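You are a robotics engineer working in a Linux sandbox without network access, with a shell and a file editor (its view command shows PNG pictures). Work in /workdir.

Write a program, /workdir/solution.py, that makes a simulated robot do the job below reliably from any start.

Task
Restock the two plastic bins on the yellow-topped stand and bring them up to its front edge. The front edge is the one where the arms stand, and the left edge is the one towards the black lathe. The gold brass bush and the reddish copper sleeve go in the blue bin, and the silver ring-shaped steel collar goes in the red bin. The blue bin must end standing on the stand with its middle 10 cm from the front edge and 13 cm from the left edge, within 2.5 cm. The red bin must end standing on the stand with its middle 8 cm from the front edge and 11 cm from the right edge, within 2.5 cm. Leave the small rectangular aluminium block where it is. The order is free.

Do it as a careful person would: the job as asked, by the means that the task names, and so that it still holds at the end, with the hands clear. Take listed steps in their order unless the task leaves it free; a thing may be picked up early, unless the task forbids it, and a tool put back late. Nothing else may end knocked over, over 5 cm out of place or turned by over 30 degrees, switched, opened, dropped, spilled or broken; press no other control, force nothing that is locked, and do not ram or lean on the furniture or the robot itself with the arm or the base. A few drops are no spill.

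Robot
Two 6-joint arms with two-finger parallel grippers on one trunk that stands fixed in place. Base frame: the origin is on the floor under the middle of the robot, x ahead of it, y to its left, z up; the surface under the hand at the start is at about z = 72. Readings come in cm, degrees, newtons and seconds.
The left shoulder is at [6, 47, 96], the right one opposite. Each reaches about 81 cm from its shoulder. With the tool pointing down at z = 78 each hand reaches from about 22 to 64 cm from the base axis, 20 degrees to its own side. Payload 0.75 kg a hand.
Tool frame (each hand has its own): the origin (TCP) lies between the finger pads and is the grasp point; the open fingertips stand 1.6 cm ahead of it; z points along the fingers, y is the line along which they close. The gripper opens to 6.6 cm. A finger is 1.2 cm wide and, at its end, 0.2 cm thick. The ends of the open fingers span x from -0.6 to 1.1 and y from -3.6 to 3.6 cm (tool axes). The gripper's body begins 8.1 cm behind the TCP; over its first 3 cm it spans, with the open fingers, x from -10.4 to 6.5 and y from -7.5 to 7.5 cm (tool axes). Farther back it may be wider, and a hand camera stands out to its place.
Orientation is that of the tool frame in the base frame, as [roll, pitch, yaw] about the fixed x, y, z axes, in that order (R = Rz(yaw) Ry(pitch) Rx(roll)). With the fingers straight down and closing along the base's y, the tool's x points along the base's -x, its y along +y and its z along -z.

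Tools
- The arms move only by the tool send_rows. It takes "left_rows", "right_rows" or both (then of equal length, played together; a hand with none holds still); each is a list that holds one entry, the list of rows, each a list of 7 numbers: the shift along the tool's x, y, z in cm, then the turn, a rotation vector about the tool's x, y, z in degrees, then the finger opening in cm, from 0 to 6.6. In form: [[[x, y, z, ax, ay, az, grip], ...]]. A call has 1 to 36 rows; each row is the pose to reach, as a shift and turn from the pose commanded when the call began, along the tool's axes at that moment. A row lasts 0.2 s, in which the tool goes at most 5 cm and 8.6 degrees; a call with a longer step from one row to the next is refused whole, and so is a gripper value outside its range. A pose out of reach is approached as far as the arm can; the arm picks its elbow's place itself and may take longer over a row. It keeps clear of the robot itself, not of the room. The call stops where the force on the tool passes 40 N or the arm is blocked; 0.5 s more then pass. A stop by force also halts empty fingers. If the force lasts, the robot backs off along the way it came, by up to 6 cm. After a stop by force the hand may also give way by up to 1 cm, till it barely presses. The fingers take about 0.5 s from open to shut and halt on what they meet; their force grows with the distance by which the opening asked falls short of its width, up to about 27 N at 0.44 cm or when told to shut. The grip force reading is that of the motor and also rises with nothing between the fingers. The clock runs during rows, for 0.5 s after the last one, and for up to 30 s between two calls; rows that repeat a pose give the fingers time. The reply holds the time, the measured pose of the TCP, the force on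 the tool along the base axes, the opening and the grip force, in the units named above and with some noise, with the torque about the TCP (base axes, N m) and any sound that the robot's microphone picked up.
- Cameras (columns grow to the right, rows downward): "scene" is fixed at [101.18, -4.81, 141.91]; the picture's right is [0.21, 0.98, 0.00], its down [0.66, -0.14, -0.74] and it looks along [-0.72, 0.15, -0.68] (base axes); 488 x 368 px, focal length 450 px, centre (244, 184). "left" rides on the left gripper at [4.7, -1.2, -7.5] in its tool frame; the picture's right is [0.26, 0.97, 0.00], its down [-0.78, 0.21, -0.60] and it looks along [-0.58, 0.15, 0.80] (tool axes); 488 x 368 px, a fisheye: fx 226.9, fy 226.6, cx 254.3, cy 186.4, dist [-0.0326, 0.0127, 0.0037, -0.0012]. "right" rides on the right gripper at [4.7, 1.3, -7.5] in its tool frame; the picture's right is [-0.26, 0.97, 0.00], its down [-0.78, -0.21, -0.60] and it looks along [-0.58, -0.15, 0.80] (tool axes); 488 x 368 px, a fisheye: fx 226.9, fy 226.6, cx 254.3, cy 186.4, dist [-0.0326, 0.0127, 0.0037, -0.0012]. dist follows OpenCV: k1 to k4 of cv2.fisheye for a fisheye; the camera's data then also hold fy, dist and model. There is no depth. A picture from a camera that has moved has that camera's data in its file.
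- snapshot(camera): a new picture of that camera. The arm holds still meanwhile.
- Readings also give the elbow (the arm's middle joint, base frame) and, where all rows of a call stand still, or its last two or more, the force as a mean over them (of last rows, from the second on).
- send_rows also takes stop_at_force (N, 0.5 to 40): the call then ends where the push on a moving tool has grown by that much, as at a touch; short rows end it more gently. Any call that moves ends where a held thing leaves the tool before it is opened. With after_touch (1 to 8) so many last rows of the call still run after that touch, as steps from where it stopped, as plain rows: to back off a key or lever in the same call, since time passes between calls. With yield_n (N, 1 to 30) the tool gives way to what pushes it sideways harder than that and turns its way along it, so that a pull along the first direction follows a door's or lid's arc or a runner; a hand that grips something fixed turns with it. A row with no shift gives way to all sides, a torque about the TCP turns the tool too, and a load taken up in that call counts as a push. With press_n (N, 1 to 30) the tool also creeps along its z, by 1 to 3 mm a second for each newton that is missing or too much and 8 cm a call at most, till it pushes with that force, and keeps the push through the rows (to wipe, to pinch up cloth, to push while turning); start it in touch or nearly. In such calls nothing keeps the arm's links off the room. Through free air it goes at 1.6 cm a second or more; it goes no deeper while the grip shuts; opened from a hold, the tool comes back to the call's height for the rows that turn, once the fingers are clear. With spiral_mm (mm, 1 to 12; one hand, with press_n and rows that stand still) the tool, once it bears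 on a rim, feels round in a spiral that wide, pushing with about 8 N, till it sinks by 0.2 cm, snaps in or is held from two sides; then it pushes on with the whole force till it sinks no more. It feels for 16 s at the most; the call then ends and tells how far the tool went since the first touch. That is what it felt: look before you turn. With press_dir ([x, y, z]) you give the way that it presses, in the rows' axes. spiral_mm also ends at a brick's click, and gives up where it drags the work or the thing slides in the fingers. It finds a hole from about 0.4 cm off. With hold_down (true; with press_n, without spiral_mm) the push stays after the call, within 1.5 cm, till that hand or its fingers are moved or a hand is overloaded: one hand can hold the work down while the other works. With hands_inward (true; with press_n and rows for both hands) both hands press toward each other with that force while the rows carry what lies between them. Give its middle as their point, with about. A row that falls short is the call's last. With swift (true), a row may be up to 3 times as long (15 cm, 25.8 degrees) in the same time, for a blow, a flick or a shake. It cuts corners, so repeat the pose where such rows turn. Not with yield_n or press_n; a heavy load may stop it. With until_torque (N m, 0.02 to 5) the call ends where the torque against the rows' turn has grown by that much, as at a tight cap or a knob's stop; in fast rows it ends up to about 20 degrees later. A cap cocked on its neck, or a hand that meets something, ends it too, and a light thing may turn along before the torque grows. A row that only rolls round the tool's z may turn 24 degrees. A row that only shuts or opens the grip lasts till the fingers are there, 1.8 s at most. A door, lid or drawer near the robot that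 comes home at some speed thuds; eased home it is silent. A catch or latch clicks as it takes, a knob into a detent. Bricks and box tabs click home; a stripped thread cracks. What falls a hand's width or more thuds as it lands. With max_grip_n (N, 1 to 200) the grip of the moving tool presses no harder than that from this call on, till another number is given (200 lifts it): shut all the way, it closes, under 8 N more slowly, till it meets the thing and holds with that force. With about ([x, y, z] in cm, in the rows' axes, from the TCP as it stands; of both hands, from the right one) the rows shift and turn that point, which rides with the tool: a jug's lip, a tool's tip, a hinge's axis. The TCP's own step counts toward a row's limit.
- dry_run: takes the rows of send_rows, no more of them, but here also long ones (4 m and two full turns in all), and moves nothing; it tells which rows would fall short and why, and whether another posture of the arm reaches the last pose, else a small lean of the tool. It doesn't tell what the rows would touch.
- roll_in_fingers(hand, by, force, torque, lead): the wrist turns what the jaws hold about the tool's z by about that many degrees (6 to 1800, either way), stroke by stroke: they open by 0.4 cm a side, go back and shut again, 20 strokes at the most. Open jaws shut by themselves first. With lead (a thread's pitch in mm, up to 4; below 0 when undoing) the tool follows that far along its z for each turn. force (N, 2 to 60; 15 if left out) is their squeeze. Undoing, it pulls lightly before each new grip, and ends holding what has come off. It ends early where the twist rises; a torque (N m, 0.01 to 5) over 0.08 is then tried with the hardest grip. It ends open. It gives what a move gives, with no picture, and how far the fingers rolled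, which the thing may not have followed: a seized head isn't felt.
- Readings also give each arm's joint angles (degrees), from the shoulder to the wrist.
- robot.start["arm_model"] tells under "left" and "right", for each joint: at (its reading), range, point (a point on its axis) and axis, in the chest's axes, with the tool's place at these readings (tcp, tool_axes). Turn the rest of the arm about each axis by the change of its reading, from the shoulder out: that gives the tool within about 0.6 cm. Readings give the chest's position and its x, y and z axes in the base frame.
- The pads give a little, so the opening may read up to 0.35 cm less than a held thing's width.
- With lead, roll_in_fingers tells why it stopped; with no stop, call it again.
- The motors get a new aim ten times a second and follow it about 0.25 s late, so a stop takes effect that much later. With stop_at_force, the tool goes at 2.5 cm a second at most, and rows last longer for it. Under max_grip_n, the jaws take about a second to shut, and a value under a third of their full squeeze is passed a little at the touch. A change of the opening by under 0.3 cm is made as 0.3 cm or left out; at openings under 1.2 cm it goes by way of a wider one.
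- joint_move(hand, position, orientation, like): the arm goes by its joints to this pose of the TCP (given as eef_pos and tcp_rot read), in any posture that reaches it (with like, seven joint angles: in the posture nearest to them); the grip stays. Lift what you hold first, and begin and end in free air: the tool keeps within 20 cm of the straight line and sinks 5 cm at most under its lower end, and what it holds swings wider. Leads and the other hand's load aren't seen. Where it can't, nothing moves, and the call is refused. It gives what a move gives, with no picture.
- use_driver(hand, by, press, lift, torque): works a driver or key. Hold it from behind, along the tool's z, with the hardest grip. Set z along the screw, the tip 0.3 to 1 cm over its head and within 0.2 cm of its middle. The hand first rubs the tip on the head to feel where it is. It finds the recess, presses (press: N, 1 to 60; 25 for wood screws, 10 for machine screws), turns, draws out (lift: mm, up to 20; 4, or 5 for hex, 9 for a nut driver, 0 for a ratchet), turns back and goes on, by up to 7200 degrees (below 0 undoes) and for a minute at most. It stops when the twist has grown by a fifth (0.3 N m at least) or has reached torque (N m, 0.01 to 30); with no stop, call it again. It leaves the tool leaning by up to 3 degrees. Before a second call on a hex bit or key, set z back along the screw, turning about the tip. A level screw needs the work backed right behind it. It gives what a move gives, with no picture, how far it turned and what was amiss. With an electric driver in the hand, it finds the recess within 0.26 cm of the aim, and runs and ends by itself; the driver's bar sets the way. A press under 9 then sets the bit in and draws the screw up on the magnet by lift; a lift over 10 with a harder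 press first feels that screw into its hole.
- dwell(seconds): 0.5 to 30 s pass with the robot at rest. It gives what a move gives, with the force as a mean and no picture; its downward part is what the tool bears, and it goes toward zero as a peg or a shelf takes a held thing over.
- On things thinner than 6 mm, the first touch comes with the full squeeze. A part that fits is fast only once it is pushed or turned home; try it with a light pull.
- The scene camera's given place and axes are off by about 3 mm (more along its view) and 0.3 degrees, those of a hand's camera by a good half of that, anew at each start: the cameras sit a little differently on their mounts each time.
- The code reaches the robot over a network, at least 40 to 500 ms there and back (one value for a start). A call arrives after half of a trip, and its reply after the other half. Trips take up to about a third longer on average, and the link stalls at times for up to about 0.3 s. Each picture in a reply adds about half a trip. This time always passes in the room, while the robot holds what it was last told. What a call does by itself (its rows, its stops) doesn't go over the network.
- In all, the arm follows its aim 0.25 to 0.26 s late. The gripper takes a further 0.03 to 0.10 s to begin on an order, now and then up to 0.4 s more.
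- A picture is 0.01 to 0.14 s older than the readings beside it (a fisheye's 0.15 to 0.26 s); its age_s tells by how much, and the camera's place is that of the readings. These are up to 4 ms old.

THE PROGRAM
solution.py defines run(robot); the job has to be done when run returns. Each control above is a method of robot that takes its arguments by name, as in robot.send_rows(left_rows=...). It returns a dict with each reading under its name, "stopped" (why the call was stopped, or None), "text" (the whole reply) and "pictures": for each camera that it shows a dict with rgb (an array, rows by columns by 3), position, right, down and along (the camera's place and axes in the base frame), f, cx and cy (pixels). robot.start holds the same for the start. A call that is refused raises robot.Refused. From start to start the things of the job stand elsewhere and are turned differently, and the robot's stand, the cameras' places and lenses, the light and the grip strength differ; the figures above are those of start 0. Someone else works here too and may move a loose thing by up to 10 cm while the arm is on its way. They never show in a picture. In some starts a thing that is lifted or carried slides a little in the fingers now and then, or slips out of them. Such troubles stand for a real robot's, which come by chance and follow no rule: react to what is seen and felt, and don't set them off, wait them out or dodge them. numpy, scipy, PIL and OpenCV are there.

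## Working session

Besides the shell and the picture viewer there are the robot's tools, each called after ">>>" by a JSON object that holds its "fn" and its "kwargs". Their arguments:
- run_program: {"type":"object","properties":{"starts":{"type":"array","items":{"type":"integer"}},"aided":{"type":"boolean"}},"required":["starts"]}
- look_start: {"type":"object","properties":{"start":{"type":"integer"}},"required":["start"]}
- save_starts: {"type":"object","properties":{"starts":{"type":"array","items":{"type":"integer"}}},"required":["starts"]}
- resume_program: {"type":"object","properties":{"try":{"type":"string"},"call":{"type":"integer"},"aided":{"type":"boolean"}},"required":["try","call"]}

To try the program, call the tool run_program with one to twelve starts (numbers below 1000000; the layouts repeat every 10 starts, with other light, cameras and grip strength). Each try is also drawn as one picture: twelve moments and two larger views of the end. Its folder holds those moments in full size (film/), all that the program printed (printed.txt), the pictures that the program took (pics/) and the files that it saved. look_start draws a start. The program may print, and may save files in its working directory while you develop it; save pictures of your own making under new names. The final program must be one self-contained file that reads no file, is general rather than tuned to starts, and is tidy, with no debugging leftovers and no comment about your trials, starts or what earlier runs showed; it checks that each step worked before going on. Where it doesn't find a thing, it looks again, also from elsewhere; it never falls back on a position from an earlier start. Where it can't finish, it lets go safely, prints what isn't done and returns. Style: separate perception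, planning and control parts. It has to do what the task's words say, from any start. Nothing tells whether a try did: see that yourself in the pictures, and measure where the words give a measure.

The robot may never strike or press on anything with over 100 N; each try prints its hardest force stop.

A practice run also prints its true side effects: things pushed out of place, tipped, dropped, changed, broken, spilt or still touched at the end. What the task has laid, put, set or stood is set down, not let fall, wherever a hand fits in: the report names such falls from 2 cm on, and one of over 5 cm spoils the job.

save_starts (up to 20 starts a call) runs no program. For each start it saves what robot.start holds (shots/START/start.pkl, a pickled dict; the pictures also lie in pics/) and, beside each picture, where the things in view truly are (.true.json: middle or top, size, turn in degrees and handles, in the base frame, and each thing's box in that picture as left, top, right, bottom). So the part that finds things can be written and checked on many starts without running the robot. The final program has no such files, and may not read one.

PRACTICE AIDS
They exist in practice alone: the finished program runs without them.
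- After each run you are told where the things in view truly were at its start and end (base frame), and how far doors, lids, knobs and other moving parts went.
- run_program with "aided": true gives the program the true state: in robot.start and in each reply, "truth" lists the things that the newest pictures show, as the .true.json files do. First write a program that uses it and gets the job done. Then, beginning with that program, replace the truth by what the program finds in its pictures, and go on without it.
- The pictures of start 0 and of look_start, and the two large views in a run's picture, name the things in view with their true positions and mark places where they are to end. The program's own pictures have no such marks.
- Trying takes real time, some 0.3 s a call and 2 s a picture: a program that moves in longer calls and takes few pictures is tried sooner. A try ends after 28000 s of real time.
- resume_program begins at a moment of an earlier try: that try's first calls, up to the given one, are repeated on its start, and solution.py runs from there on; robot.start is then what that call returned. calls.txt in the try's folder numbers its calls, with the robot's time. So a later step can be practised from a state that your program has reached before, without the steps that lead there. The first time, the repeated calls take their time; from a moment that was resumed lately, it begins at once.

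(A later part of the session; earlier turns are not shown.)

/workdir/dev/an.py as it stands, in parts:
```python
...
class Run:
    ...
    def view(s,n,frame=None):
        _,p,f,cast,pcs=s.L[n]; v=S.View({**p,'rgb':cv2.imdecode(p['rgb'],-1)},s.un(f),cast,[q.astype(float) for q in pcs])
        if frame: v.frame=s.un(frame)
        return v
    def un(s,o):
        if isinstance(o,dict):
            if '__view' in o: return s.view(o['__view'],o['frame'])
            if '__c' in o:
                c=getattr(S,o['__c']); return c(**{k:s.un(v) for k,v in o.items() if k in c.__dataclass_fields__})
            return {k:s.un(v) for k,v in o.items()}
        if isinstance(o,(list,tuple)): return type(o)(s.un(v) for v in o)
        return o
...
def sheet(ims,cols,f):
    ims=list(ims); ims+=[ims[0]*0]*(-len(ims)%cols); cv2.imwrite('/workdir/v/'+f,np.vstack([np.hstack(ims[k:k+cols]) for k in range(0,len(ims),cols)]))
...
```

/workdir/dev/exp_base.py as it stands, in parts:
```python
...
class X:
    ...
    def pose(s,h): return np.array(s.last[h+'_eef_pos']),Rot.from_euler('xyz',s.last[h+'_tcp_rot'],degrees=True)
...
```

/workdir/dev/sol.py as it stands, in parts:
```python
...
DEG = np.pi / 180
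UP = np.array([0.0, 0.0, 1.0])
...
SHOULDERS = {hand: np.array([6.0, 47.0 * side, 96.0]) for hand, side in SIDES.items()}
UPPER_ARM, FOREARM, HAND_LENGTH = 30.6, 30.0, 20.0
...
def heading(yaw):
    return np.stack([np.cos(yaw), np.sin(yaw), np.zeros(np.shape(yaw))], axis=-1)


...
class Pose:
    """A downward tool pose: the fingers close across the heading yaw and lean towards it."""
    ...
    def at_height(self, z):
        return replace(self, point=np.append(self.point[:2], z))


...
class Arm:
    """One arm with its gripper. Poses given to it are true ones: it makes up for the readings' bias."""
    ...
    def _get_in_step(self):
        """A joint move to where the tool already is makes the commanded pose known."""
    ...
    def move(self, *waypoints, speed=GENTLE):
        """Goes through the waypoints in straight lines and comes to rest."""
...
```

>>> {"fn": "run_program", "kwargs": {"starts": [10,13,15,21,24,26,27,28], "aided": true}}

```text
start 10: the program ran to its end; ended at 291 s after 192 calls; force stops 0; side effects: none; picture: runs/007_start10/film.png
truly, at the start (base frame, cm): brass bush middle [42.9, 9.8, 73.2], turned -102.0 degrees; tray top [47.4, -6.5, 72.4], turned 0.0 degrees; copper sleeve middle [35.5, 22.0, 73.6], turned 169.0 degrees; steel collar middle [30.6, -10.9, 72.9], turned 76.0 degrees; tray top [50.0, 24.2, 72.4], turned 0.0 degrees; parts bin middle [47.4, -6.5, 76.0], turned 0.0 degrees; yellow stand top top [40.0, 5.0, 72.0], turned -90.0 degrees; parts bin middle [50.0, 24.2, 75.5], turned 0.0 degrees; aluminium block middle [56.0, 11.8, 73.0], turned -90.0 degrees
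truly, at the end (base frame, cm): brass bush middle [32.2, 13.9, 73.6], turned -105.0 degrees; tray top [30.1, 16.7, 72.4], turned 0.0 degrees; copper sleeve middle [29.0, 22.2, 74.0], turned 125.0 degrees; steel collar middle [29.4, -8.3, 73.3], turned 136.0 degrees; tray top [28.2, -8.7, 72.4], turned 0.0 degrees; parts bin middle [30.1, 16.7, 76.0], turned 0.0 degrees; yellow stand top top [40.0, 5.0, 72.0], turned -90.0 degrees; parts bin middle [28.2, -8.7, 75.5], turned 0.0 degrees
Both bins are stocked and stand at the front edge.

start 13: the program ran to its end; ended at 289 s after 180 calls; force stops 0; side effects: none; picture: runs/007_start13/film.png
truly, at the start (base frame, cm): brass bush middle [30.0, -5.7, 73.2], turned -92.0 degrees; tray top [48.9, -15.8, 72.4], turned 0.0 degrees; copper sleeve middle [39.0, 5.0, 73.6], turned 5.0 degrees; steel collar middle [38.6, -1.9, 72.9], turned 137.0 degrees; tray top [52.3, 16.4, 72.4], turned 0.0 degrees; parts bin middle [48.9, -15.8, 76.0], turned 0.0 degrees; yellow stand top top [45.0, 0.0, 72.0], turned -90.0 degrees; parts bin middle [52.3, 16.4, 75.5], turned 0.0 degrees; aluminium block middle [58.0, 1.5, 73.0], turned -90.0 degrees
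truly, at the end (base frame, cm): brass bush middle [34.6, 9.9, 73.6], turned -109.0 degrees; tray top [34.7, 11.9, 72.4], turned 1.0 degrees; copper sleeve middle [36.7, 15.8, 74.0], turned -7.0 degrees; steel collar middle [34.2, -13.8, 73.3], turned -166.0 degrees; tray top [33.2, -13.9, 72.4], turned 0.0 degrees; parts bin middle [34.7, 11.9, 76.0], turned 1.0 degrees; yellow stand top top [45.0, 0.0, 72.0], turned -90.0 degrees; parts bin middle [33.2, -13.9, 75.5], turned 0.0 degrees
Looking again: the brass bush isn't where it was seen
Both bins are stocked and stand at the front edge.

start 15: the program ran to its end; ended at 254 s after 169 calls; force stops 0; side effects: none; picture: runs/007_start15/film.png
truly, at the start (base frame, cm): brass bush middle [37.8, 5.9, 73.2], turned 27.0 degrees; tray top [57.4, -12.8, 72.4], turned 0.0 degrees; copper sleeve middle [31.9, -4.2, 73.6], turned -80.0 degrees; steel collar middle [39.2, -12.9, 72.9], turned 148.0 degrees; tray top [62.4, 20.3, 72.4], turned 0.0 degrees; parts bin middle [57.4, -12.8, 76.0], turned 0.0 degrees; yellow stand top top [50.0, 5.0, 72.0], turned -90.0 degrees; parts bin middle [62.4, 20.3, 75.5], turned 0.0 degrees; aluminium block middle [66.0, 1.9, 73.0], turned -90.0 degrees
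truly, at the end (base frame, cm): brass bush middle [42.6, 15.6, 73.6], turned -11.0 degrees; tray top [39.9, 17.1, 72.4], turned 0.0 degrees; copper sleeve middle [36.7, 13.7, 74.0], turned -137.0 degrees; steel collar middle [39.0, -8.1, 73.3], turned -164.0 degrees; tray top [38.1, -9.1, 72.4], turned 1.0 degrees; parts bin middle [39.9, 17.1, 76.0], turned 0.0 degrees; yellow stand top top [50.0, 5.0, 72.0], turned -90.0 degrees; parts bin middle [38.1, -9.1, 75.5], turned 1.0 degrees
Both bins are stocked and stand at the front edge.

start 21: the program ran to its end; ended at 288 s after 186 calls; force stops 0; side effects: none; picture: runs/007_start21/film.png
truly, at the start (base frame, cm): brass bush middle [36.9, 21.1, 73.2], turned 155.0 degrees; tray top [50.5, 2.1, 72.4], turned 0.0 degrees; copper sleeve middle [30.2, 25.0, 73.6], turned -59.0 degrees; steel collar middle [42.7, 15.9, 72.9], turned 105.0 degrees; tray top [55.7, 28.8, 72.4], turned 0.0 degrees; parts bin middle [50.5, 2.1, 76.0], turned 0.0 degrees; yellow stand top top [45.0, 10.0, 72.0], turned -90.0 degrees; parts bin middle [55.7, 28.8, 75.5], turned 0.0 degrees; aluminium block middle [61.0, 16.2, 73.0], turned -90.0 degrees
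truly, at the end (base frame, cm): brass bush middle [32.0, 26.4, 73.6], turned -165.0 degrees; tray top [35.0, 22.0, 72.4], turned 0.0 degrees; copper sleeve middle [38.0, 21.2, 74.0], turned -59.0 degrees; steel collar middle [32.9, -3.4, 73.3], turned -179.0 degrees; tray top [33.0, -3.7, 72.4], turned 1.0 degrees; parts bin middle [35.0, 22.0, 76.0], turned 0.0 degrees; yellow stand top top [45.0, 10.0, 72.0], turned -90.0 degrees; parts bin middle [33.0, -3.7, 75.5], turned 1.0 degrees
Looking again: the copper sleeve isn't where it was seen
Both bins are stocked and stand at the front edge.

start 24: the program ran to its end; ended at 301 s after 215 calls; force stops 2, the hardest at 40 N; side effects: none; picture: runs/007_start24/film.png
truly, at the start (base frame, cm): brass bush middle [39.2, 27.2, 73.2], turned -110.0 degrees; tray top [62.2, -9.9, 72.4], turned 0.0 degrees; copper sleeve middle [42.4, 5.5, 73.6], turned -138.0 degrees; steel collar middle [39.7, -8.0, 72.9], turned -133.0 degrees; tray top [62.1, 20.6, 72.4], turned 0.0 degrees; parts bin middle [62.2, -9.9, 76.0], turned 0.0 degrees; yellow stand top top [50.0, 5.0, 72.0], turned -90.0 degrees; parts bin middle [62.1, 20.6, 75.5], turned 0.0 degrees
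truly, at the end (base frame, cm): brass bush middle [39.5, 20.3, 73.6], turned -147.0 degrees; tray top [39.8, 17.0, 72.4], turned -1.0 degrees; copper sleeve middle [42.3, 15.0, 74.0], turned -174.0 degrees; steel collar middle [37.7, -7.7, 73.3], turned -76.0 degrees; tray top [37.7, -8.8, 72.4], turned 0.0 degrees; parts bin middle [39.8, 17.0, 76.0], turned -1.0 degrees; yellow stand top top [50.0, 5.0, 72.0], turned -90.0 degrees; parts bin middle [37.7, -8.8, 75.5], turned 0.0 degrees
Looking again: the left arm was stopped: stopped in row 7 (left hand): the force on the tool passed its limit at 40 N (the readings are from after the stop); the commanded pose is now the measured one
Looking again: the left arm was stopped: stopped in row 3 (left hand): the force on the tool passed its limit at 40 N (the readings are from after the stop); the commanded pose is now the measured one
Both bins are stocked and stand at the front edge.

start 26: the program ran to its end; ended at 275 s after 178 calls; force stops 0; side effects: none; picture: runs/007_start26/film.png
truly, at the start (base frame, cm): brass bush middle [36.4, 4.1, 73.2], turned -125.0 degrees; tray top [58.9, -14.5, 72.4], turned 0.0 degrees; copper sleeve middle [43.9, 7.9, 73.6], turned -29.0 degrees; steel collar middle [30.9, -11.8, 72.9], turned 64.0 degrees; tray top [57.9, 12.5, 72.4], turned 0.0 degrees; parts bin middle [58.9, -14.5, 76.0], turned 0.0 degrees; yellow stand top top [45.0, -5.0, 72.0], turned -90.0 degrees; parts bin middle [57.9, 12.5, 75.5], turned 0.0 degrees; aluminium block middle [61.0, -0.6, 73.0], turned -90.0 degrees
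truly, at the end (base frame, cm): brass bush middle [37.1, 4.7, 73.6], turned -162.0 degrees; tray top [34.6, 6.8, 72.4], turned 0.0 degrees; copper sleeve middle [32.1, 9.1, 74.0], turned -1.0 degrees; steel collar middle [33.3, -17.6, 73.3], turned 136.0 degrees; tray top [33.2, -18.8, 72.4], turned -1.0 degrees; parts bin middle [34.6, 6.8, 76.0], turned 0.0 degrees; yellow stand top top [45.0, -5.0, 72.0], turned -90.0 degrees; parts bin middle [33.2, -18.8, 75.5], turned -1.0 degrees
Looking again: the brass bush isn't where it was seen
Both bins are stocked and stand at the front edge.

start 27: the program ran to its end; ended at 339 s after 242 calls; force stops 0; side effects: none; picture: runs/007_start27/film.png
truly, at the start (base frame, cm): brass bush middle [27.5, 3.6, 73.2], turned 10.0 degrees; tray top [53.9, -2.9, 72.4], turned 0.0 degrees; copper sleeve middle [22.9, 18.4, 73.6], turned 143.0 degrees; steel collar middle [35.5, 3.1, 72.9], turned 140.0 degrees; tray top [55.4, 22.6, 72.4], turned 0.0 degrees; parts bin middle [53.9, -2.9, 76.0], turned 0.0 degrees; yellow stand top top [40.0, 5.0, 72.0], turned -90.0 degrees; parts bin middle [55.4, 22.6, 75.5], turned 0.0 degrees; aluminium block middle [56.0, 10.9, 73.0], turned -90.0 degrees
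truly, at the end (base frame, cm): brass bush middle [29.3, 13.0, 73.6], turned 12.0 degrees; tray top [30.3, 16.9, 72.4], turned 0.0 degrees; copper sleeve middle [26.6, 20.6, 73.5], turned 152.0 degrees; steel collar middle [27.7, -8.6, 73.3], turned -160.0 degrees; tray top [27.8, -9.0, 72.4], turned 0.0 degrees; parts bin middle [30.3, 16.9, 76.0], turned 0.0 degrees; yellow stand top top [40.0, 5.0, 72.0], turned -90.0 degrees; parts bin middle [27.8, -9.0, 75.5], turned 0.0 degrees
Looking again: the left arm was stopped: stopped in row 11 (left hand): the held thing left the tool; the commanded pose is now the measured one
Both bins are stocked and stand at the front edge.

start 28: the program ran to its end; ended at 275 s after 167 calls; force stops 0; side effects: none; picture: runs/007_start28/film.png
truly, at the start (base frame, cm): brass bush middle [34.7, 11.6, 73.2], turned -144.0 degrees; tray top [54.0, -3.6, 72.4], turned 0.0 degrees; copper sleeve middle [39.3, 7.1, 73.6], turned -163.0 degrees; steel collar middle [41.1, 13.2, 72.9], turned 27.0 degrees; tray top [57.0, 25.4, 72.4], turned 0.0 degrees; parts bin middle [54.0, -3.6, 76.0], turned 0.0 degrees; yellow stand top top [45.0, 10.0, 72.0], turned -90.0 degrees; parts bin middle [57.0, 25.4, 75.5], turned 0.0 degrees; aluminium block middle [57.5, 11.5, 73.0], turned -90.0 degrees
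truly, at the end (base frame, cm): brass bush middle [32.7, 17.9, 73.6], turned 155.0 degrees; tray top [35.1, 22.1, 72.4], turned 3.0 degrees; copper sleeve middle [37.3, 18.2, 74.0], turned 138.0 degrees; steel collar middle [32.4, -4.1, 73.3], turned 148.0 degrees; tray top [33.0, -4.2, 72.4], turned 0.0 degrees; parts bin middle [35.1, 22.1, 76.0], turned 3.0 degrees; yellow stand top top [45.0, 10.0, 72.0], turned -90.0 degrees; parts bin middle [33.0, -4.2, 75.5], turned 0.0 degrees
Both bins are stocked and stand at the front edge.
```

```bash
cd /workdir/dev; export OMP_NUM_THREADS=1 OPENBLAS_NUM_THREADS=1; python an.py '007*'; cat tail.py
```

```text
007_start10 S4 | #21 st:L~16 c1.2 a a a S4 | #77 BLUEx1:R~0 c10.0 S4 | #136 co:L~0 c0.0 a a a S4 | #192 br:L~0 c0.1 a a a S4 | #248 BLUEx1:L~0 c11.0 S4 | #319 REDx4:L~0 c11.0 S4 | #378 BLUEx1:L~0 c10.0 S4 I2 I2
007_start13 S4 | #21 br:R~0 c0.0 a aNone !!#42 brass bush isn't where it was seen S4 | #58 br:R~0 c0.0 a a a a S4 | #120 st:L~8 c0.5 a a a a S4 | #182 co:R~16 c1.0 a a a S4 | #238 REDx2:L~0 c11.0 S4 | #297 BLUEx3:R~12 c12.0 S4 | #356 REDx1:R~0 c10.0 S4 I3 I2
007_start15 S4 | #21 co:R~0 c0.0 a a a S4 | #77 br:R~16 c1.0 a a a a S4 | #139 st:L~32 c2.2 a a a S4 | #195 REDx2:L~12 c11.0 S4 | #266 BLUEx3:R~22 c17.0 S4 | #325 REDx1:R~0 c10.0 S4 I4[#395 st11.3L] I1
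007_start21 S4 | #21 co:L~0 c0.0 a aNone !!#42 copper sleeve isn't where it was seen S4 | #58 br:L~0 c0.0 a a a S4 | #114 co:L~0 c0.0 a a a S4 | #170 st:L~0 c0.1 a a a S4 | #226 BLUEx2:L~0 c10.0 S4 | #297 REDx3:L~0 c10.0 S4 | #368 BLUEx1:L~0 c10.0 S4 I2 I2
007_start24 S4 | #21 st:L~24 c1.5 a a a STOP c27 !!#63 left arm was stopped: stopped in row 7 (left h STOP c29 !!#67 left arm was stopped: stopped in row 3 (left h S4 | #83 BLUEx1:R~12 c11.0 S4 | #142 co:R~24 c1.5 a a a S4 | #198 BLUEx2:R~0 c10.0 S4 | #257 br:L~0 c0.0 a a a S4 | #313 BLUEx1:L~0 c10.0 S4 | #372 REDx3:L~12 c12.0 S4 | #431 BLUEx1:L~0 c10.0 S4 I3 I2
007_start26 S4 | #21 br:R~8 c0.6 a aNone !!#42 brass bush isn't where it was seen S4 | #58 br:R~16 c1.1 a a a a S4 | #120 st:L~24 c1.5 a a a S4 | #176 co:R~32 c2.0 a a a S4 | #232 REDx3:L~22 c17.0 S4 | #291 BLUEx5:R~0 c11.0 S4 | #350 REDx1:R~0 c10.0 S4 I2 I2
007_start27 S4 | #21 st:L~0 c0.0 a a a S4 | #77 BLUEx3:R~12 c11.0 S4 | #136 br:R~0 c0.1 a a a S4 | #192 co:L~-24 c1.7 a a a STOP c92 !!#221 left arm was stopped: stopped in row 11 (left  S4[#239 co0.1L] | #240 co:L~-16 c2.3 a#254:0.2L a#260:0.2L a#266:0.1L S4[#295 co0.0L] | #296 BLUEx1:R~0 c10.0 S4[#378 co0.1L] | #379 BLUEx2:L~0 c11.0 S4[#437 co0.1L] | #438 REDx4:L~0 c11.0 S4[#496 co0.1L] | #497 BLUEx1:L~0 c10.0 S4[#555 co0.1L] I2[#567 co0.2L] I2
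007_start28 S4 | #21 st:L~0 c0.3 a a a S4 | #77 co:R~16 c1.3 a a a S4 | #133 br:R~24 c1.6 a a a S4 | #189 REDx2:L~0 c10.0 S3 | #260 BLUEx3:L~22 c14.0 S4 | #319 REDx1:L~0 c10.0 S4 I3 I2
from an import *
r=Run(sys.argv[1]); a,b=map(int,sys.argv[2:4]); f=lambda x,p=1:np.array2string(np.array(x,float),precision=p,sign='-').replace('  ',' ')
for i in range(a,min(b,len(r.L))):
    e=r.L[i]
    if e[0]=='call' and e[1]!='snapshot':
        h=e[3].get('hand') or list(e[3])[0][:-5]; d=e[4]; print(i,'c%d'%e[2],h[0],list(e[3].values())[0],f(d[h+'_eef_pos']),f(d[h+'_tcp_rot'],0),'F',f(d[h+'_contact_force'],0),'w',d[h+'_gripper_width'],d[h+'_gripper_force'],(d['stopped'] or '')[:60])
    if e[:2]==('fn','find_bins'): print(i,*[f"{c} {f(r.rel(x.foot)[:2])} {x.yaw/S.DEG:.0f} true {r.T[i][c]['centre']} {r.T[i][c]['yaw']}" for c,x in r.un(e[3]).items()])
    if e[0]=='bias' and len(sys.argv)>4: print('   bias',*[f(b/[1,1,1,S.DEG,S.DEG,S.DEG]) for b,_ in e[1].values()])
    if e[0] in('setback','refused'): print(i,e[1:])
```

```bash
cd /workdir/dev; export OMP_NUM_THREADS=1 OPENBLAS_NUM_THREADS=1; python tail.py 007_start24 20 84 b; python - <<'E'
from an import *
r=Run('007_start24')
for i in range(45,72):
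    e=r.L[i]
    if e[0]=='move':
        w=r.un(e[2]); print(i,[(p.point,round(p.yaw/S.DEG),round(p.lean/S.DEG)) for p in w],'aim',r.un(e[3]).origin,'read',r.un(e[5]).origin)
    if e[0]=='call' and e[1]!='snapshot': print(i,e[4]['left_joint angles'],e[4]['left_elbow'],e[4]['left_torque'])
print(r.L[62][4]['text'] if r.L[62][0]=='call' else r.L[62][0])
E
ls ../runs/007_start24/pics | head -30
```

```text
22 c10 r 11 [ 28.2 -39.7 110.2] [-179.  2. -136.] F [12. 6. 6.] w 6.59 0.1 
24 c11 l 2 [ 39.0 17.0 109.1] [180.  0. 75.] F [-16. 16. -13.] w 6.21 0.2 
25 c12 l 10 [39.2 -8.1 86.5] [179. 24. 120.] F [-13. 23.  1.] w 6.21 0.0 
27 c13 l 5 [39.1 -8.3 82.7] [179. 25. 120.] F [ 3. -5. 6.] w 6.21 0.0 
33 blue [62.2 -9.9] -0 true [62.2, -9.9, 76.0] 0.0 red [62.1 20.6] -0 true [62.1, 20.6, 75.5] 0.0
   bias [-0.1 0.2 0.3 0.4 2.0 -1.1]
36 c16 l 6 [39.2 -8.5 77.8] [178. 25. 120.] F [1. 0. 5.] w 6.21 0.1 
   bias [-0.3 0.2 0.2 0.6 1.7 -1.0]
42 c18 l 5 [39.6 -8.4 74.1] [179. 25. 120.] F [-15. 22.  8.] w 6.21 0.1 
   bias [-0.4 0.2 0.2 0.6 1.5 -1.0]
48 c20 l 2 [39.6 -8.5 74.1] [179. 25. 120.] F [-13. 19.  6.] w 3.42 33.4 
49 c21 l 10 [39.7 -8.4 84.2] [179. 24. 120.] F [ -2.  1. -10.] w 3.42 33.4 
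51 c22 l 22 [62.3 20.8 84.3] [-180.  11. -180.] F [-33. 15. -2.] w 3.42 33.5 
57 blue [62.2 -9.9] -0 true [62.2, -9.9, 76.0] 0.0 red [62.1 20.6] -1 true [62.1, 20.6, 75.5] 0.0
   bias [-0.5 -0.5 0.2 -0.0 0.9 -1.1]
59 c25 l 11 [62.6 21.5 74.7] [-180.  11. -179.] F [-5. 2. 7.] w 3.42 32.7 
61 c26 l 2 [62.7 21.5 74.8] [-180.  11. -179.] F [17. -8. 0.] w 4.32 0.0 
62 c27 l 7 [62.6 21.6 87.1] [-180.  12. -179.] F [-7. 2. -2.] w 4.32 0.1 stopped in row 7 (left hand): the force on the tool passed i
63 ('the left arm was stopped: stopped in row 7 (left hand): the force on the tool passed its limit at 40 N (the readings are from after the stop); the commanded pose is now the measured one',)
65 c28 l left [62.5 21.6 86.6] [-180.  11. -179.] F [-11.  6.  1.] w 4.32 0.1 
66 c29 l 16 [61.5 21.8 87.5] [180. 10. 174.] F [-29. 14. -4.] w 4.32 0.0 stopped in row 3 (left hand): the force on the tool passed i
67 ('the left arm was stopped: stopped in row 3 (left hand): the force on the tool passed its limit at 40 N (the readings are from after the stop); the commanded pose is now the measured one',)
69 c30 l left [61.5 21.8 87.0] [179. 10. 174.] F [ 6. -1. 5.] w 4.32 0.1 
70 c31 l 10 [ 40.2 22.0 106.7] [179.  1. 126.] F [ 17. -12.  6.] w 4.32 0.1 
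72 c32 r 9 [ 39.5 -12.8 106.4] [-180.  1. -126.] F [-17. -19. -12.] w 6.59 0.0 
80 blue [62.2 -9.9] -0 true [62.2, -9.9, 76.0] 0.0 red [62.0 20.6] -0 true [62.1, 20.6, 75.5] 0.0
   bias [-0.4 -0.3 0.3 0.4 1.1 -1.1] [ 0.1 -0.2 -0.2 -1.0 1.4 1.3]
48 [59.0, 61.9, 0.0, 53.2, -1.2, 39.8, 0.0] [21.11, 21.9, 104.9] [0.11, -0.11, -0.01]
49 [58.9, 52.7, 0.0, 50.9, -0.8, 52.0, -0.5] [20.2, 23.49, 109.4] [-0.22, -0.23, 0.0]
50 [(array([39.33, -8.28, 84.80]), -60, 24)] aim [39.72 -8.48 84.59] read [39.74 -8.40 84.16]
51 [26.4, 58.7, 0.0, 36.1, -4.9, 75.1, 27.6] [31.69, 34.19, 106.52] [-0.12, -0.34, -0.06]
52 [(array([37.19, -0.42, 84.80]), -49, 21), (array([ 54.87,  21.94,  84.80]), -10, 12), (array([ 62.02,  20.98,  84.80]), 0, 10)] aim [ 62.42  20.77  84.59] read [ 62.32  20.81  84.34]
59 [25.8, 66.0, 0.0, 40.6, -5.3, 63.7, 28.2] [32.9, 34.03, 102.81] [0.08, 0.29, 0.1]
60 [(array([ 62.02,  21.03,  84.80]), -1, 10), (array([ 62.02,  21.03,  74.51]), -1, 10)] aim [ 62.52  21.51  74.29] read [ 62.56  21.53  74.65]
61 [25.8, 66.0, 0.0, 40.3, -5.5, 63.7, 28.3] [32.9, 34.03, 102.81] [0.08, 0.32, 0.03]
62 [25.8, 56.8, 0.0, 34.7, -5.0, 77.7, 27.1] [31.54, 34.7, 107.39] [-0.19, -0.3, 0.0]
64 [(array([ 62.02,  21.03,  87.00]), -1, 10)] aim [ 62.65  21.57  87.07] read [ 62.65  21.57  87.07]
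65 [25.8, 57.2, 0.0, 34.8, -5.0, 77.9, 27.1] [31.61, 34.6, 107.22] [-0.03, -0.15, -0.01]
66 [25.8, 53.7, 0.0, 39.7, -4.1, 77.1, 20.7] [31.0, 34.99, 108.91] [-0.24, -0.24, -0.02]
68 [(array([  44.76,   22.11,  108.20]), -105, 0)] aim [ 61.53  21.77  87.50] read [ 61.53  21.77  87.50]
69 [25.8, 54.3, 0.0, 39.4, -4.2, 77.3, 20.9] [31.11, 34.89, 108.69] [0.02, 0.12, 0.0]
70 [36.4, 12.3, 0.0, 72.7, -0.6, 94.2, -17.4] [15.81, 39.81, 124.0] [-0.29, -0.26, 0.01]
71 [(array([  39.73,   21.49,  107.00]), -55, 0)] aim [  40.23   21.96  106.78] read [  40.22   22.01  106.68]
t: 44.0
left_eef_pos: [62.65, 21.57, 87.07]
left_tcp_rot: [-179.7, 11.8, -179.2]
left_contact_force: [-7.2, 2.5, -2.1]
left_torque: [-0.19, -0.3, 0.0]
left_gripper_width: 4.32
left_gripper_force: 0.1
left_joint angles: [25.8, 56.8, 0.0, 34.7, -5.0, 77.7, 27.1]
left_elbow: [31.54, 34.7, 107.39]
right_eef_pos: [28.2, -39.69, 110.17]
right_tcp_rot: [-179.3, 2.0, -136.0]
right_contact_force: [0.6, 2.6, 0.6]
right_torque: [-0.11, -0.05, -0.03]
right_gripper_width: 6.59
right_gripper_force: 0.1
right_joint angles: [18.0, -24.6, 0.0, 106.2, 0.2, 96.3, -26.0]
right_elbow: [-0.72, -49.21, 125.8]
left joints allow a turn about the tool's z of: [200.0, -140.0]
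chest position: [0.0, -0.01, 96.0]
chest axes: [[1.0, 0.0, 0.0], [0.0, 1.0, 0.0], [0.0, 0.0, 1.0]]
stops so far: 1, the hardest at 40 N
stopped in row 7 (left hand): the force on the tool passed its limit at 40 N (the readings are from after the stop); the commanded pose is now the measured one
000_left.json
000_left.png
000_right.json
000_right.png
000_scene.json
000_scene.png
009_scene.json
009_scene.png
010_left.json
010_left.png
011_right.json
011_right.png
018_left.json
018_left.png
019_scene.json
019_scene.png
021_left.json
021_left.png
023_left.json
023_left.png
029_scene.json
029_scene.png
030_left.json
030_left.png
041_scene.json
041_scene.png
042_left.json
042_left.png
043_right.json
043_right.png
```

```bash
cd /workdir/dev; export OMP_NUM_THREADS=1 OPENBLAS_NUM_THREADS=1; cat > fr.py <<'E'
from an import *
def jac(am,h,q,chest):
    J=am[h]; 
    return J
for d in sorted(glob.glob('/workdir/runs/'+sys.argv[1])):
    r=Run(d.split('/')[-1]); o=[]
    for h in S.SIDES:
        rows=[(e[4][h+'_joint angles'][3],np.linalg.norm(e[4][h+'_contact_force'])) for e in r.L if e[0]=='call' and e[1]=='send_rows' and h+'_rows' in e[3]]
        a=np.array(rows); k=a[:,1]*np.sin(a[:,0]*S.DEG/2)*.3
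        o.append(f'{h[0]} minbend {a[:,0].min():.0f} maxF {a[:,1].max():.0f}@{a[a[:,1].argmax(),0]:.0f} tau90 {np.percentile(k,90):.1f} max {k.max():.1f} stretched-max {k[a[:,0]<50].max(initial=0):.1f}')
    print(r.d,*o,sep=' | ')
if len(sys.argv)>2: print(r.L[0][1]['arm_model']['left'])
E
python fr.py '00[4-7]*' m
```

```text
004_start0 | l minbend 35 maxF 32@37 tau90 4.0 max 4.6 stretched-max 3.1 | r minbend 53 maxF 28@53 tau90 3.8 max 3.8 stretched-max 0.0
004_start3 | l minbend 42 maxF 34@48 tau90 3.3 max 4.1 stretched-max 4.1 | r minbend 51 maxF 28@51 tau90 3.9 max 4.1 stretched-max 0.0
005_start1 | l minbend 35 maxF 34@37 tau90 3.8 max 4.9 stretched-max 3.4 | r minbend 51 maxF 29@51 tau90 3.8 max 4.0 stretched-max 0.0
005_start2 | l minbend 44 maxF 34@45 tau90 3.9 max 4.7 stretched-max 3.9 | r minbend 36 maxF 36@36 tau90 3.7 max 4.9 stretched-max 3.9
005_start4 | l minbend 47 maxF 31@47 tau90 4.1 max 5.2 stretched-max 3.7 | r minbend 42 maxF 33@43 tau90 4.0 max 5.2 stretched-max 4.0
005_start5 | l minbend 48 maxF 29@48 tau90 3.7 max 5.2 stretched-max 3.6 | r minbend 35 maxF 35@39 tau90 3.8 max 5.0 stretched-max 3.8
005_start6 | l minbend 53 maxF 26@54 tau90 3.5 max 3.8 stretched-max 0.0 | r minbend 35 maxF 34@38 tau90 3.7 max 3.9 stretched-max 3.5
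005_start7 | l minbend 35 maxF 31@41 tau90 3.7 max 5.1 stretched-max 3.7 | r minbend 53 maxF 28@53 tau90 3.8 max 4.2 stretched-max 0.0
005_start8 | l minbend 41 maxF 30@41 tau90 3.6 max 4.8 stretched-max 3.2 | r minbend 35 maxF 33@42 tau90 3.7 max 5.0 stretched-max 3.5
005_start9 | l minbend 34 maxF 40@40 tau90 3.7 max 6.5 stretched-max 4.1 | r minbend 46 maxF 30@47 tau90 3.7 max 4.8 stretched-max 3.7
006_start10 | l minbend 34 maxF 33@41 tau90 3.5 max 4.7 stretched-max 3.5 | r minbend 43 maxF 31@50 tau90 3.7 max 5.9 stretched-max 3.4
006_start11 | l minbend 39 maxF 31@42 tau90 3.6 max 4.9 stretched-max 3.4 | r minbend 50 maxF 27@50 tau90 3.7 max 3.8 stretched-max 0.0
006_start12 | l minbend 41 maxF 35@42 tau90 3.8 max 5.0 stretched-max 3.8 | r minbend 35 maxF 34@37 tau90 3.8 max 5.0 stretched-max 4.0
006_start13 | l minbend 37 maxF 28@45 tau90 3.2 max 3.9 stretched-max 3.2 | r minbend 35 maxF 37@41 tau90 3.8 max 4.0 stretched-max 3.8
006_start14 | l minbend 43 maxF 33@45 tau90 3.8 max 5.5 stretched-max 3.8 | r minbend 40 maxF 35@42 tau90 3.9 max 5.1 stretched-max 4.0
006_start15 | l minbend 44 maxF 30@46 tau90 3.7 max 4.7 stretched-max 3.6 | r minbend 36 maxF 36@36 tau90 3.7 max 3.8 stretched-max 3.5
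006_start16 | l minbend 38 maxF 32@48 tau90 3.3 max 4.6 stretched-max 3.9 | r minbend 36 maxF 38@44 tau90 3.7 max 5.3 stretched-max 4.3
006_start17 | l minbend 37 maxF 33@43 tau90 3.5 max 4.7 stretched-max 3.6 | r minbend 47 maxF 32@54 tau90 3.8 max 4.4 stretched-max 2.3
006_start18 | l minbend 43 maxF 30@43 tau90 3.8 max 5.3 stretched-max 3.3 | r minbend 34 maxF 33@39 tau90 3.5 max 4.8 stretched-max 3.5
006_start19 | l minbend 48 maxF 29@50 tau90 3.6 max 4.7 stretched-max 1.1 | r minbend 46 maxF 27@46 tau90 3.6 max 3.8 stretched-max 3.1
006_start6 | l minbend 39 maxF 33@45 tau90 3.4 max 4.6 stretched-max 3.8 | r minbend 35 maxF 34@35 tau90 3.6 max 4.8 stretched-max 3.9
006_start9 | l minbend 43 maxF 31@47 tau90 3.9 max 5.0 stretched-max 3.6 | r minbend 48 maxF 28@50 tau90 3.5 max 3.8 stretched-max 3.6
007_start10 | l minbend 38 maxF 32@42 tau90 3.8 max 7.8 stretched-max 3.6 | r minbend 55 maxF 26@56 tau90 3.6 max 4.7 stretched-max 0.0
007_start13 | l minbend 42 maxF 27@49 tau90 3.1 max 4.4 stretched-max 3.4 | r minbend 48 maxF 32@58 tau90 3.8 max 4.6 stretched-max 3.4
007_start15 | l minbend 36 maxF 34@40 tau90 3.6 max 4.5 stretched-max 3.6 | r minbend 38 maxF 34@40 tau90 3.7 max 4.0 stretched-max 3.7
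007_start21 | l minbend 34 maxF 37@40 tau90 3.9 max 9.8 stretched-max 3.8 | r minbend 52 maxF 27@52 tau90 3.7 max 3.9 stretched-max 0.0
007_start24 | l minbend 35 maxF 36@36 tau90 3.9 max 5.2 stretched-max 3.4 | r minbend 37 maxF 35@39 tau90 3.9 max 5.0 stretched-max 3.8
007_start26 | l minbend 35 maxF 33@36 tau90 3.4 max 3.7 stretched-max 3.6 | r minbend 35 maxF 35@35 tau90 3.7 max 5.0 stretched-max 3.9
007_start27 | l minbend 41 maxF 30@41 tau90 3.4 max 4.7 stretched-max 3.1 | r minbend 48 maxF 32@55 tau90 4.1 max 4.5 stretched-max 3.5
007_start28 | l minbend 35 maxF 40@42 tau90 4.3 max 4.9 stretched-max 4.3 | r minbend 34 maxF 35@35 tau90 3.5 max 3.6 stretched-max 3.4
{'at': [32.2, 3.55, 0.0, 94.25, -0.01, 82.85, 32.14], 'range': [[-175.0, 175.0], [-104.0, 70.0], [0.0, 0.0], [2.0, 178.0], [-175.0, 175.0], [-105.0, 126.0], [-175.0, 175.0]], 'point': [[6.0, 47.0, -4.81], [6.0, 47.0, 0.0], [6.0, 47.0, 0.0], [12.6, 42.84, 29.57], [29.37, 32.28, 26.86], [37.75, 27.01, 25.5], [37.65, 27.07, 15.03]], 'axis': [[0.0, 0.0, -1.0], [0.5329, 0.8462, 0.0], [0.0, 0.0, 0.0], [0.5329, 0.8462, 0.0], [-0.8384, 0.528, 0.1357], [0.5329, 0.8462, 0.0002], [0.0095, -0.0063, 0.9999]], 'slides': [False, False, False, False, False, False, False], 'tcp': [37.57, 27.13, 5.53], 'tool_axes': [[-1.0, 0.0002, 0.0087], [0.0003, 1.0, 0.0063], [-0.0087, 0.0063, -0.9999]]}
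```

```bash
cd /workdir/dev; export OMP_NUM_THREADS=1 OPENBLAS_NUM_THREADS=1; python - <<'E'
from an import *
r=Run('007_start24')
ims=[]
for i in range(50,58):
    if r.L[i][0]=='view':
        v=r.view(i); ims.append(cv2.resize((255*(np.clip(v.rgb[...,::-1],0,255)/255)**.7).astype(np.uint8),None,fx=1.4,fy=1.4))
sheet(ims,2,'a.png')
# who else was at that spot
for d in sorted(glob.glob('/workdir/runs/00[4-7]*')):
    q=Run(d.split('/')[-1])
    for i,e in enumerate(q.L):
        if e[0]=='call' and e[1]=='send_rows':
            h=list(e[3])[0][:-5]; F=np.linalg.norm(e[4][h+'_contact_force'])
            if F>36.5: print(q.d,i,h,e[4][h+'_eef_pos'],e[4][h+'_contact_force'],e[4][h+'_joint angles'],e[4][h+'_gripper_width'])
E
sed -n 24,34p ../runs/007_start24/calls.txt
```

```text
005_start9 213 left [32.22, -3.8, 76.92] [17.7, -34.1, -10.3] [63.2, 63.6, 0.0, 40.3, -1.3, 80.4, -29.9] 0.33
006_start13 277 right [30.14, 5.76, 79.48] [-14.6, -33.6, 0.1] [66.2, 60.7, 0.0, 40.9, -2.4, 79.6, 66.8] 0.36
006_start16 338 right [45.61, 0.76, 77.49] [20.5, 29.6, -11.4] [55.3, 62.2, 0.0, 44.1, -17.6, 63.7, 62.1] 0.35
007_start21 240 left [42.88, 2.13, 82.98] [23.4, -28.2, -2.1] [51.4, 57.5, 0.0, 40.4, -2.4, 82.5, -40.3] 3.0
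007_start28 274 left [54.76, 6.4, 83.43] [25.3, -26.7, -4.8] [45.8, 60.4, 0.0, 37.1, -20.8, 70.5, 48.1] 2.95
007_start28 291 left [54.19, 6.76, 78.53] [26.6, -28.2, -10.7] [46.1, 62.8, 0.0, 41.7, -21.9, 65.0, 49.9] 0.36
24 36.7 s snapshot
25 39.9 s send_rows
26 41.6 s send_rows
27 44.0 s send_rows
28 44.9 s joint_move
29 45.9 s send_rows
30 46.7 s joint_move
31 49.3 s send_rows
32 51.7 s send_rows
33 51.8 s snapshot
34 51.9 s snapshot
```

View /workdir/v/a.png

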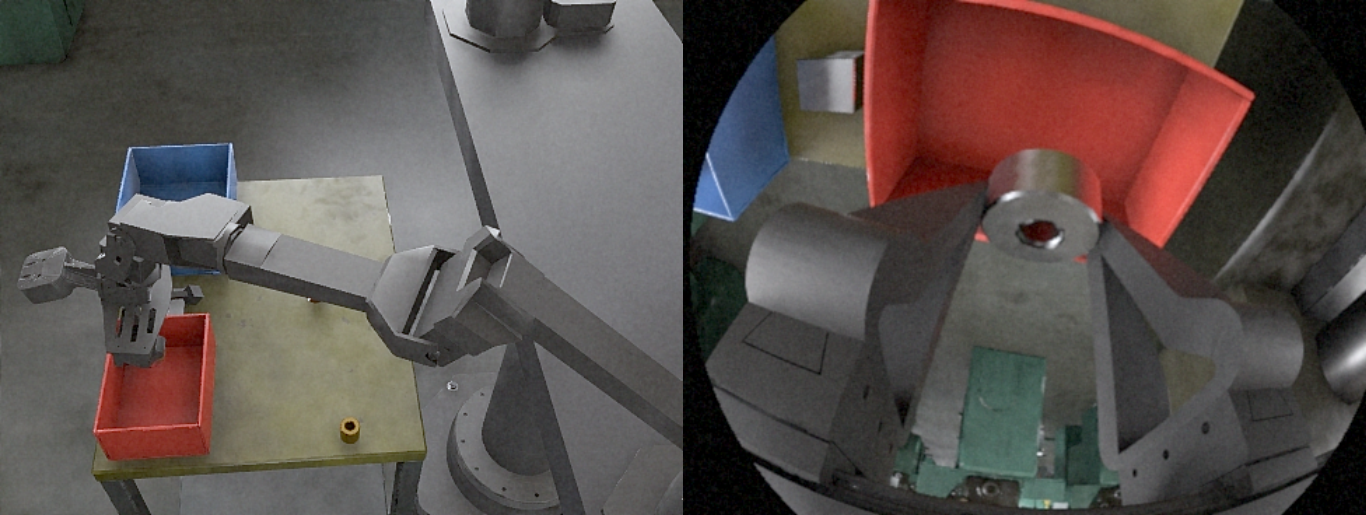

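```bash
cd /workdir/dev; cat > exp_stop.py <<'E'

def run(robot):
    arm = Arm(robot, 'left', dict(robot.start)); arm.opening = 4.32
    def go(p, speed):
        for k in range(6):
            try:
                if not arm.in_step: arm._get_in_step()
                arm.move(p, speed=speed if k == 0 else 0.5)
                return f"{'STOP' * k}{np.linalg.norm(arm.readings['left_contact_force']):.0f}@{arm.readings['left_joint angles'][3]:.0f}"
            except Setback as e: pass
        return 'STUCK'
    def at(r, z, az):
        dz = z + HAND_LENGTH - 96
        return Pose(SHOULDERS['left'] + heading(az) * np.sqrt(r * r - dz * dz) + UP * (z - 96), 0.0)
    print(go(arm.pose.at_height(87), 2.2))
    az = -25 * DEG
    for r in (56.5, 57.5, 58.2, 59.0):
        for speed in (4.0, 2.2, 1.2, 0.6):
            o = [go(at(46, 87, az), 2.2)]
            o += ['out', go(at(r, 87, az), speed)]
            p = at(r, 87, az)
            o += ['down', go(p.at_height(82.5), speed), 'up', go(p, speed), 'in', go(at(46, 87, az), speed)]
            o += ['out', go(at(r, 87, az), speed), 'inup', go(at(46, 105, az), speed)]
            print(r, speed, *o)
E
cat sol.py exp_stop.py > ../solution.py
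```

```text
(no output)
```

>>> {"fn": "resume_program", "kwargs": {"try": "007_start24", "call": 26, "aided": true}}

```text
start 24: the program ran to its end; ended at 365 s after 118 calls; force stops 0; side effects: none; picture: runs/008_start24/film.png
truly, at the start (base frame, cm): brass bush middle [39.2, 27.2, 73.2], turned -110.0 degrees; tray top [62.2, -9.9, 72.4], turned 0.0 degrees; copper sleeve middle [42.4, 5.5, 73.6], turned -138.0 degrees; steel collar middle [39.7, -8.0, 72.9], turned -133.0 degrees; tray top [62.1, 20.6, 72.4], turned 0.0 degrees; parts bin middle [62.2, -9.9, 76.0], turned 0.0 degrees; yellow stand top top [50.0, 5.0, 72.0], turned -90.0 degrees; parts bin middle [62.1, 20.6, 75.5], turned 0.0 degrees
truly, at the end (base frame, cm): brass bush middle [39.2, 27.2, 73.2], turned -110.0 degrees; tray top [62.2, -9.9, 72.4], turned 0.0 degrees; copper sleeve middle [42.4, 5.5, 73.6], turned -138.0 degrees; steel collar middle [62.0, 21.7, 73.3], turned -76.0 degrees; tray top [62.1, 20.6, 72.4], turned 0.0 degrees; parts bin middle [62.2, -9.9, 76.0], turned 0.0 degrees; yellow stand top top [50.0, 5.0, 72.0], turned -90.0 degrees; parts bin middle [62.1, 20.6, 75.5], turned 0.0 degrees
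10@35
56.5 4.0 21@92 out 27@53 down 8@57 up 9@54 in 21@92 out 29@53 inup 18@92
56.5 2.2 16@92 out 29@53 down 8@57 up 10@53 in 21@93 out 29@54 inup 18@93
56.5 1.2 16@92 out 29@54 down 8@57 up 8@54 in 16@92 out 28@54 inup 17@92
56.5 0.6 17@92 out 31@53 down 8@57 up 9@53 in 21@92 out 28@54 inup 18@92
57.5 4.0 16@92 out 30@48 down 8@51 up 10@48 in 20@92 out 30@47 inup 17@92
57.5 2.2 17@92 out 30@47 down 8@52 up 9@48 in 20@92 out 31@47 inup 18@92
57.5 1.2 17@92 out 31@48 down 7@52 up 9@47 in 21@92 out 31@48 inup 17@92
57.5 0.6 17@92 out 31@48 down 8@52 up 9@48 in 20@92 out 30@48 inup 18@92
58.2 4.0 16@92 out 33@43 down 8@48 up 10@43 in 21@92 out 33@44 inup 19@92
58.2 2.2 17@92 out 32@43 down 9@48 up 9@44 in 17@92 out 32@43 inup 17@93
58.2 1.2 16@92 out 33@42 down 8@47 up 9@43 in 20@93 out 32@43 inup 18@93
58.2 0.6 16@92 out 33@43 down 8@48 up 9@43 in 20@92 out 33@44 inup 18@92
59.0 4.0 17@92 out 35@35 down 10@41 up 9@35 in 20@92 out 35@35 inup 17@92
59.0 2.2 16@92 out 35@36 down 8@42 up 8@36 in 21@92 out 34@37 inup 19@92
59.0 1.2 17@92 out 36@36 down 10@43 up 9@38 in 20@92 out 35@37 inup 16@92
59.0 0.6 17@92 out 35@36 down 9@43 up 7@36 in 21@92 out 36@38 inup 18@92
```

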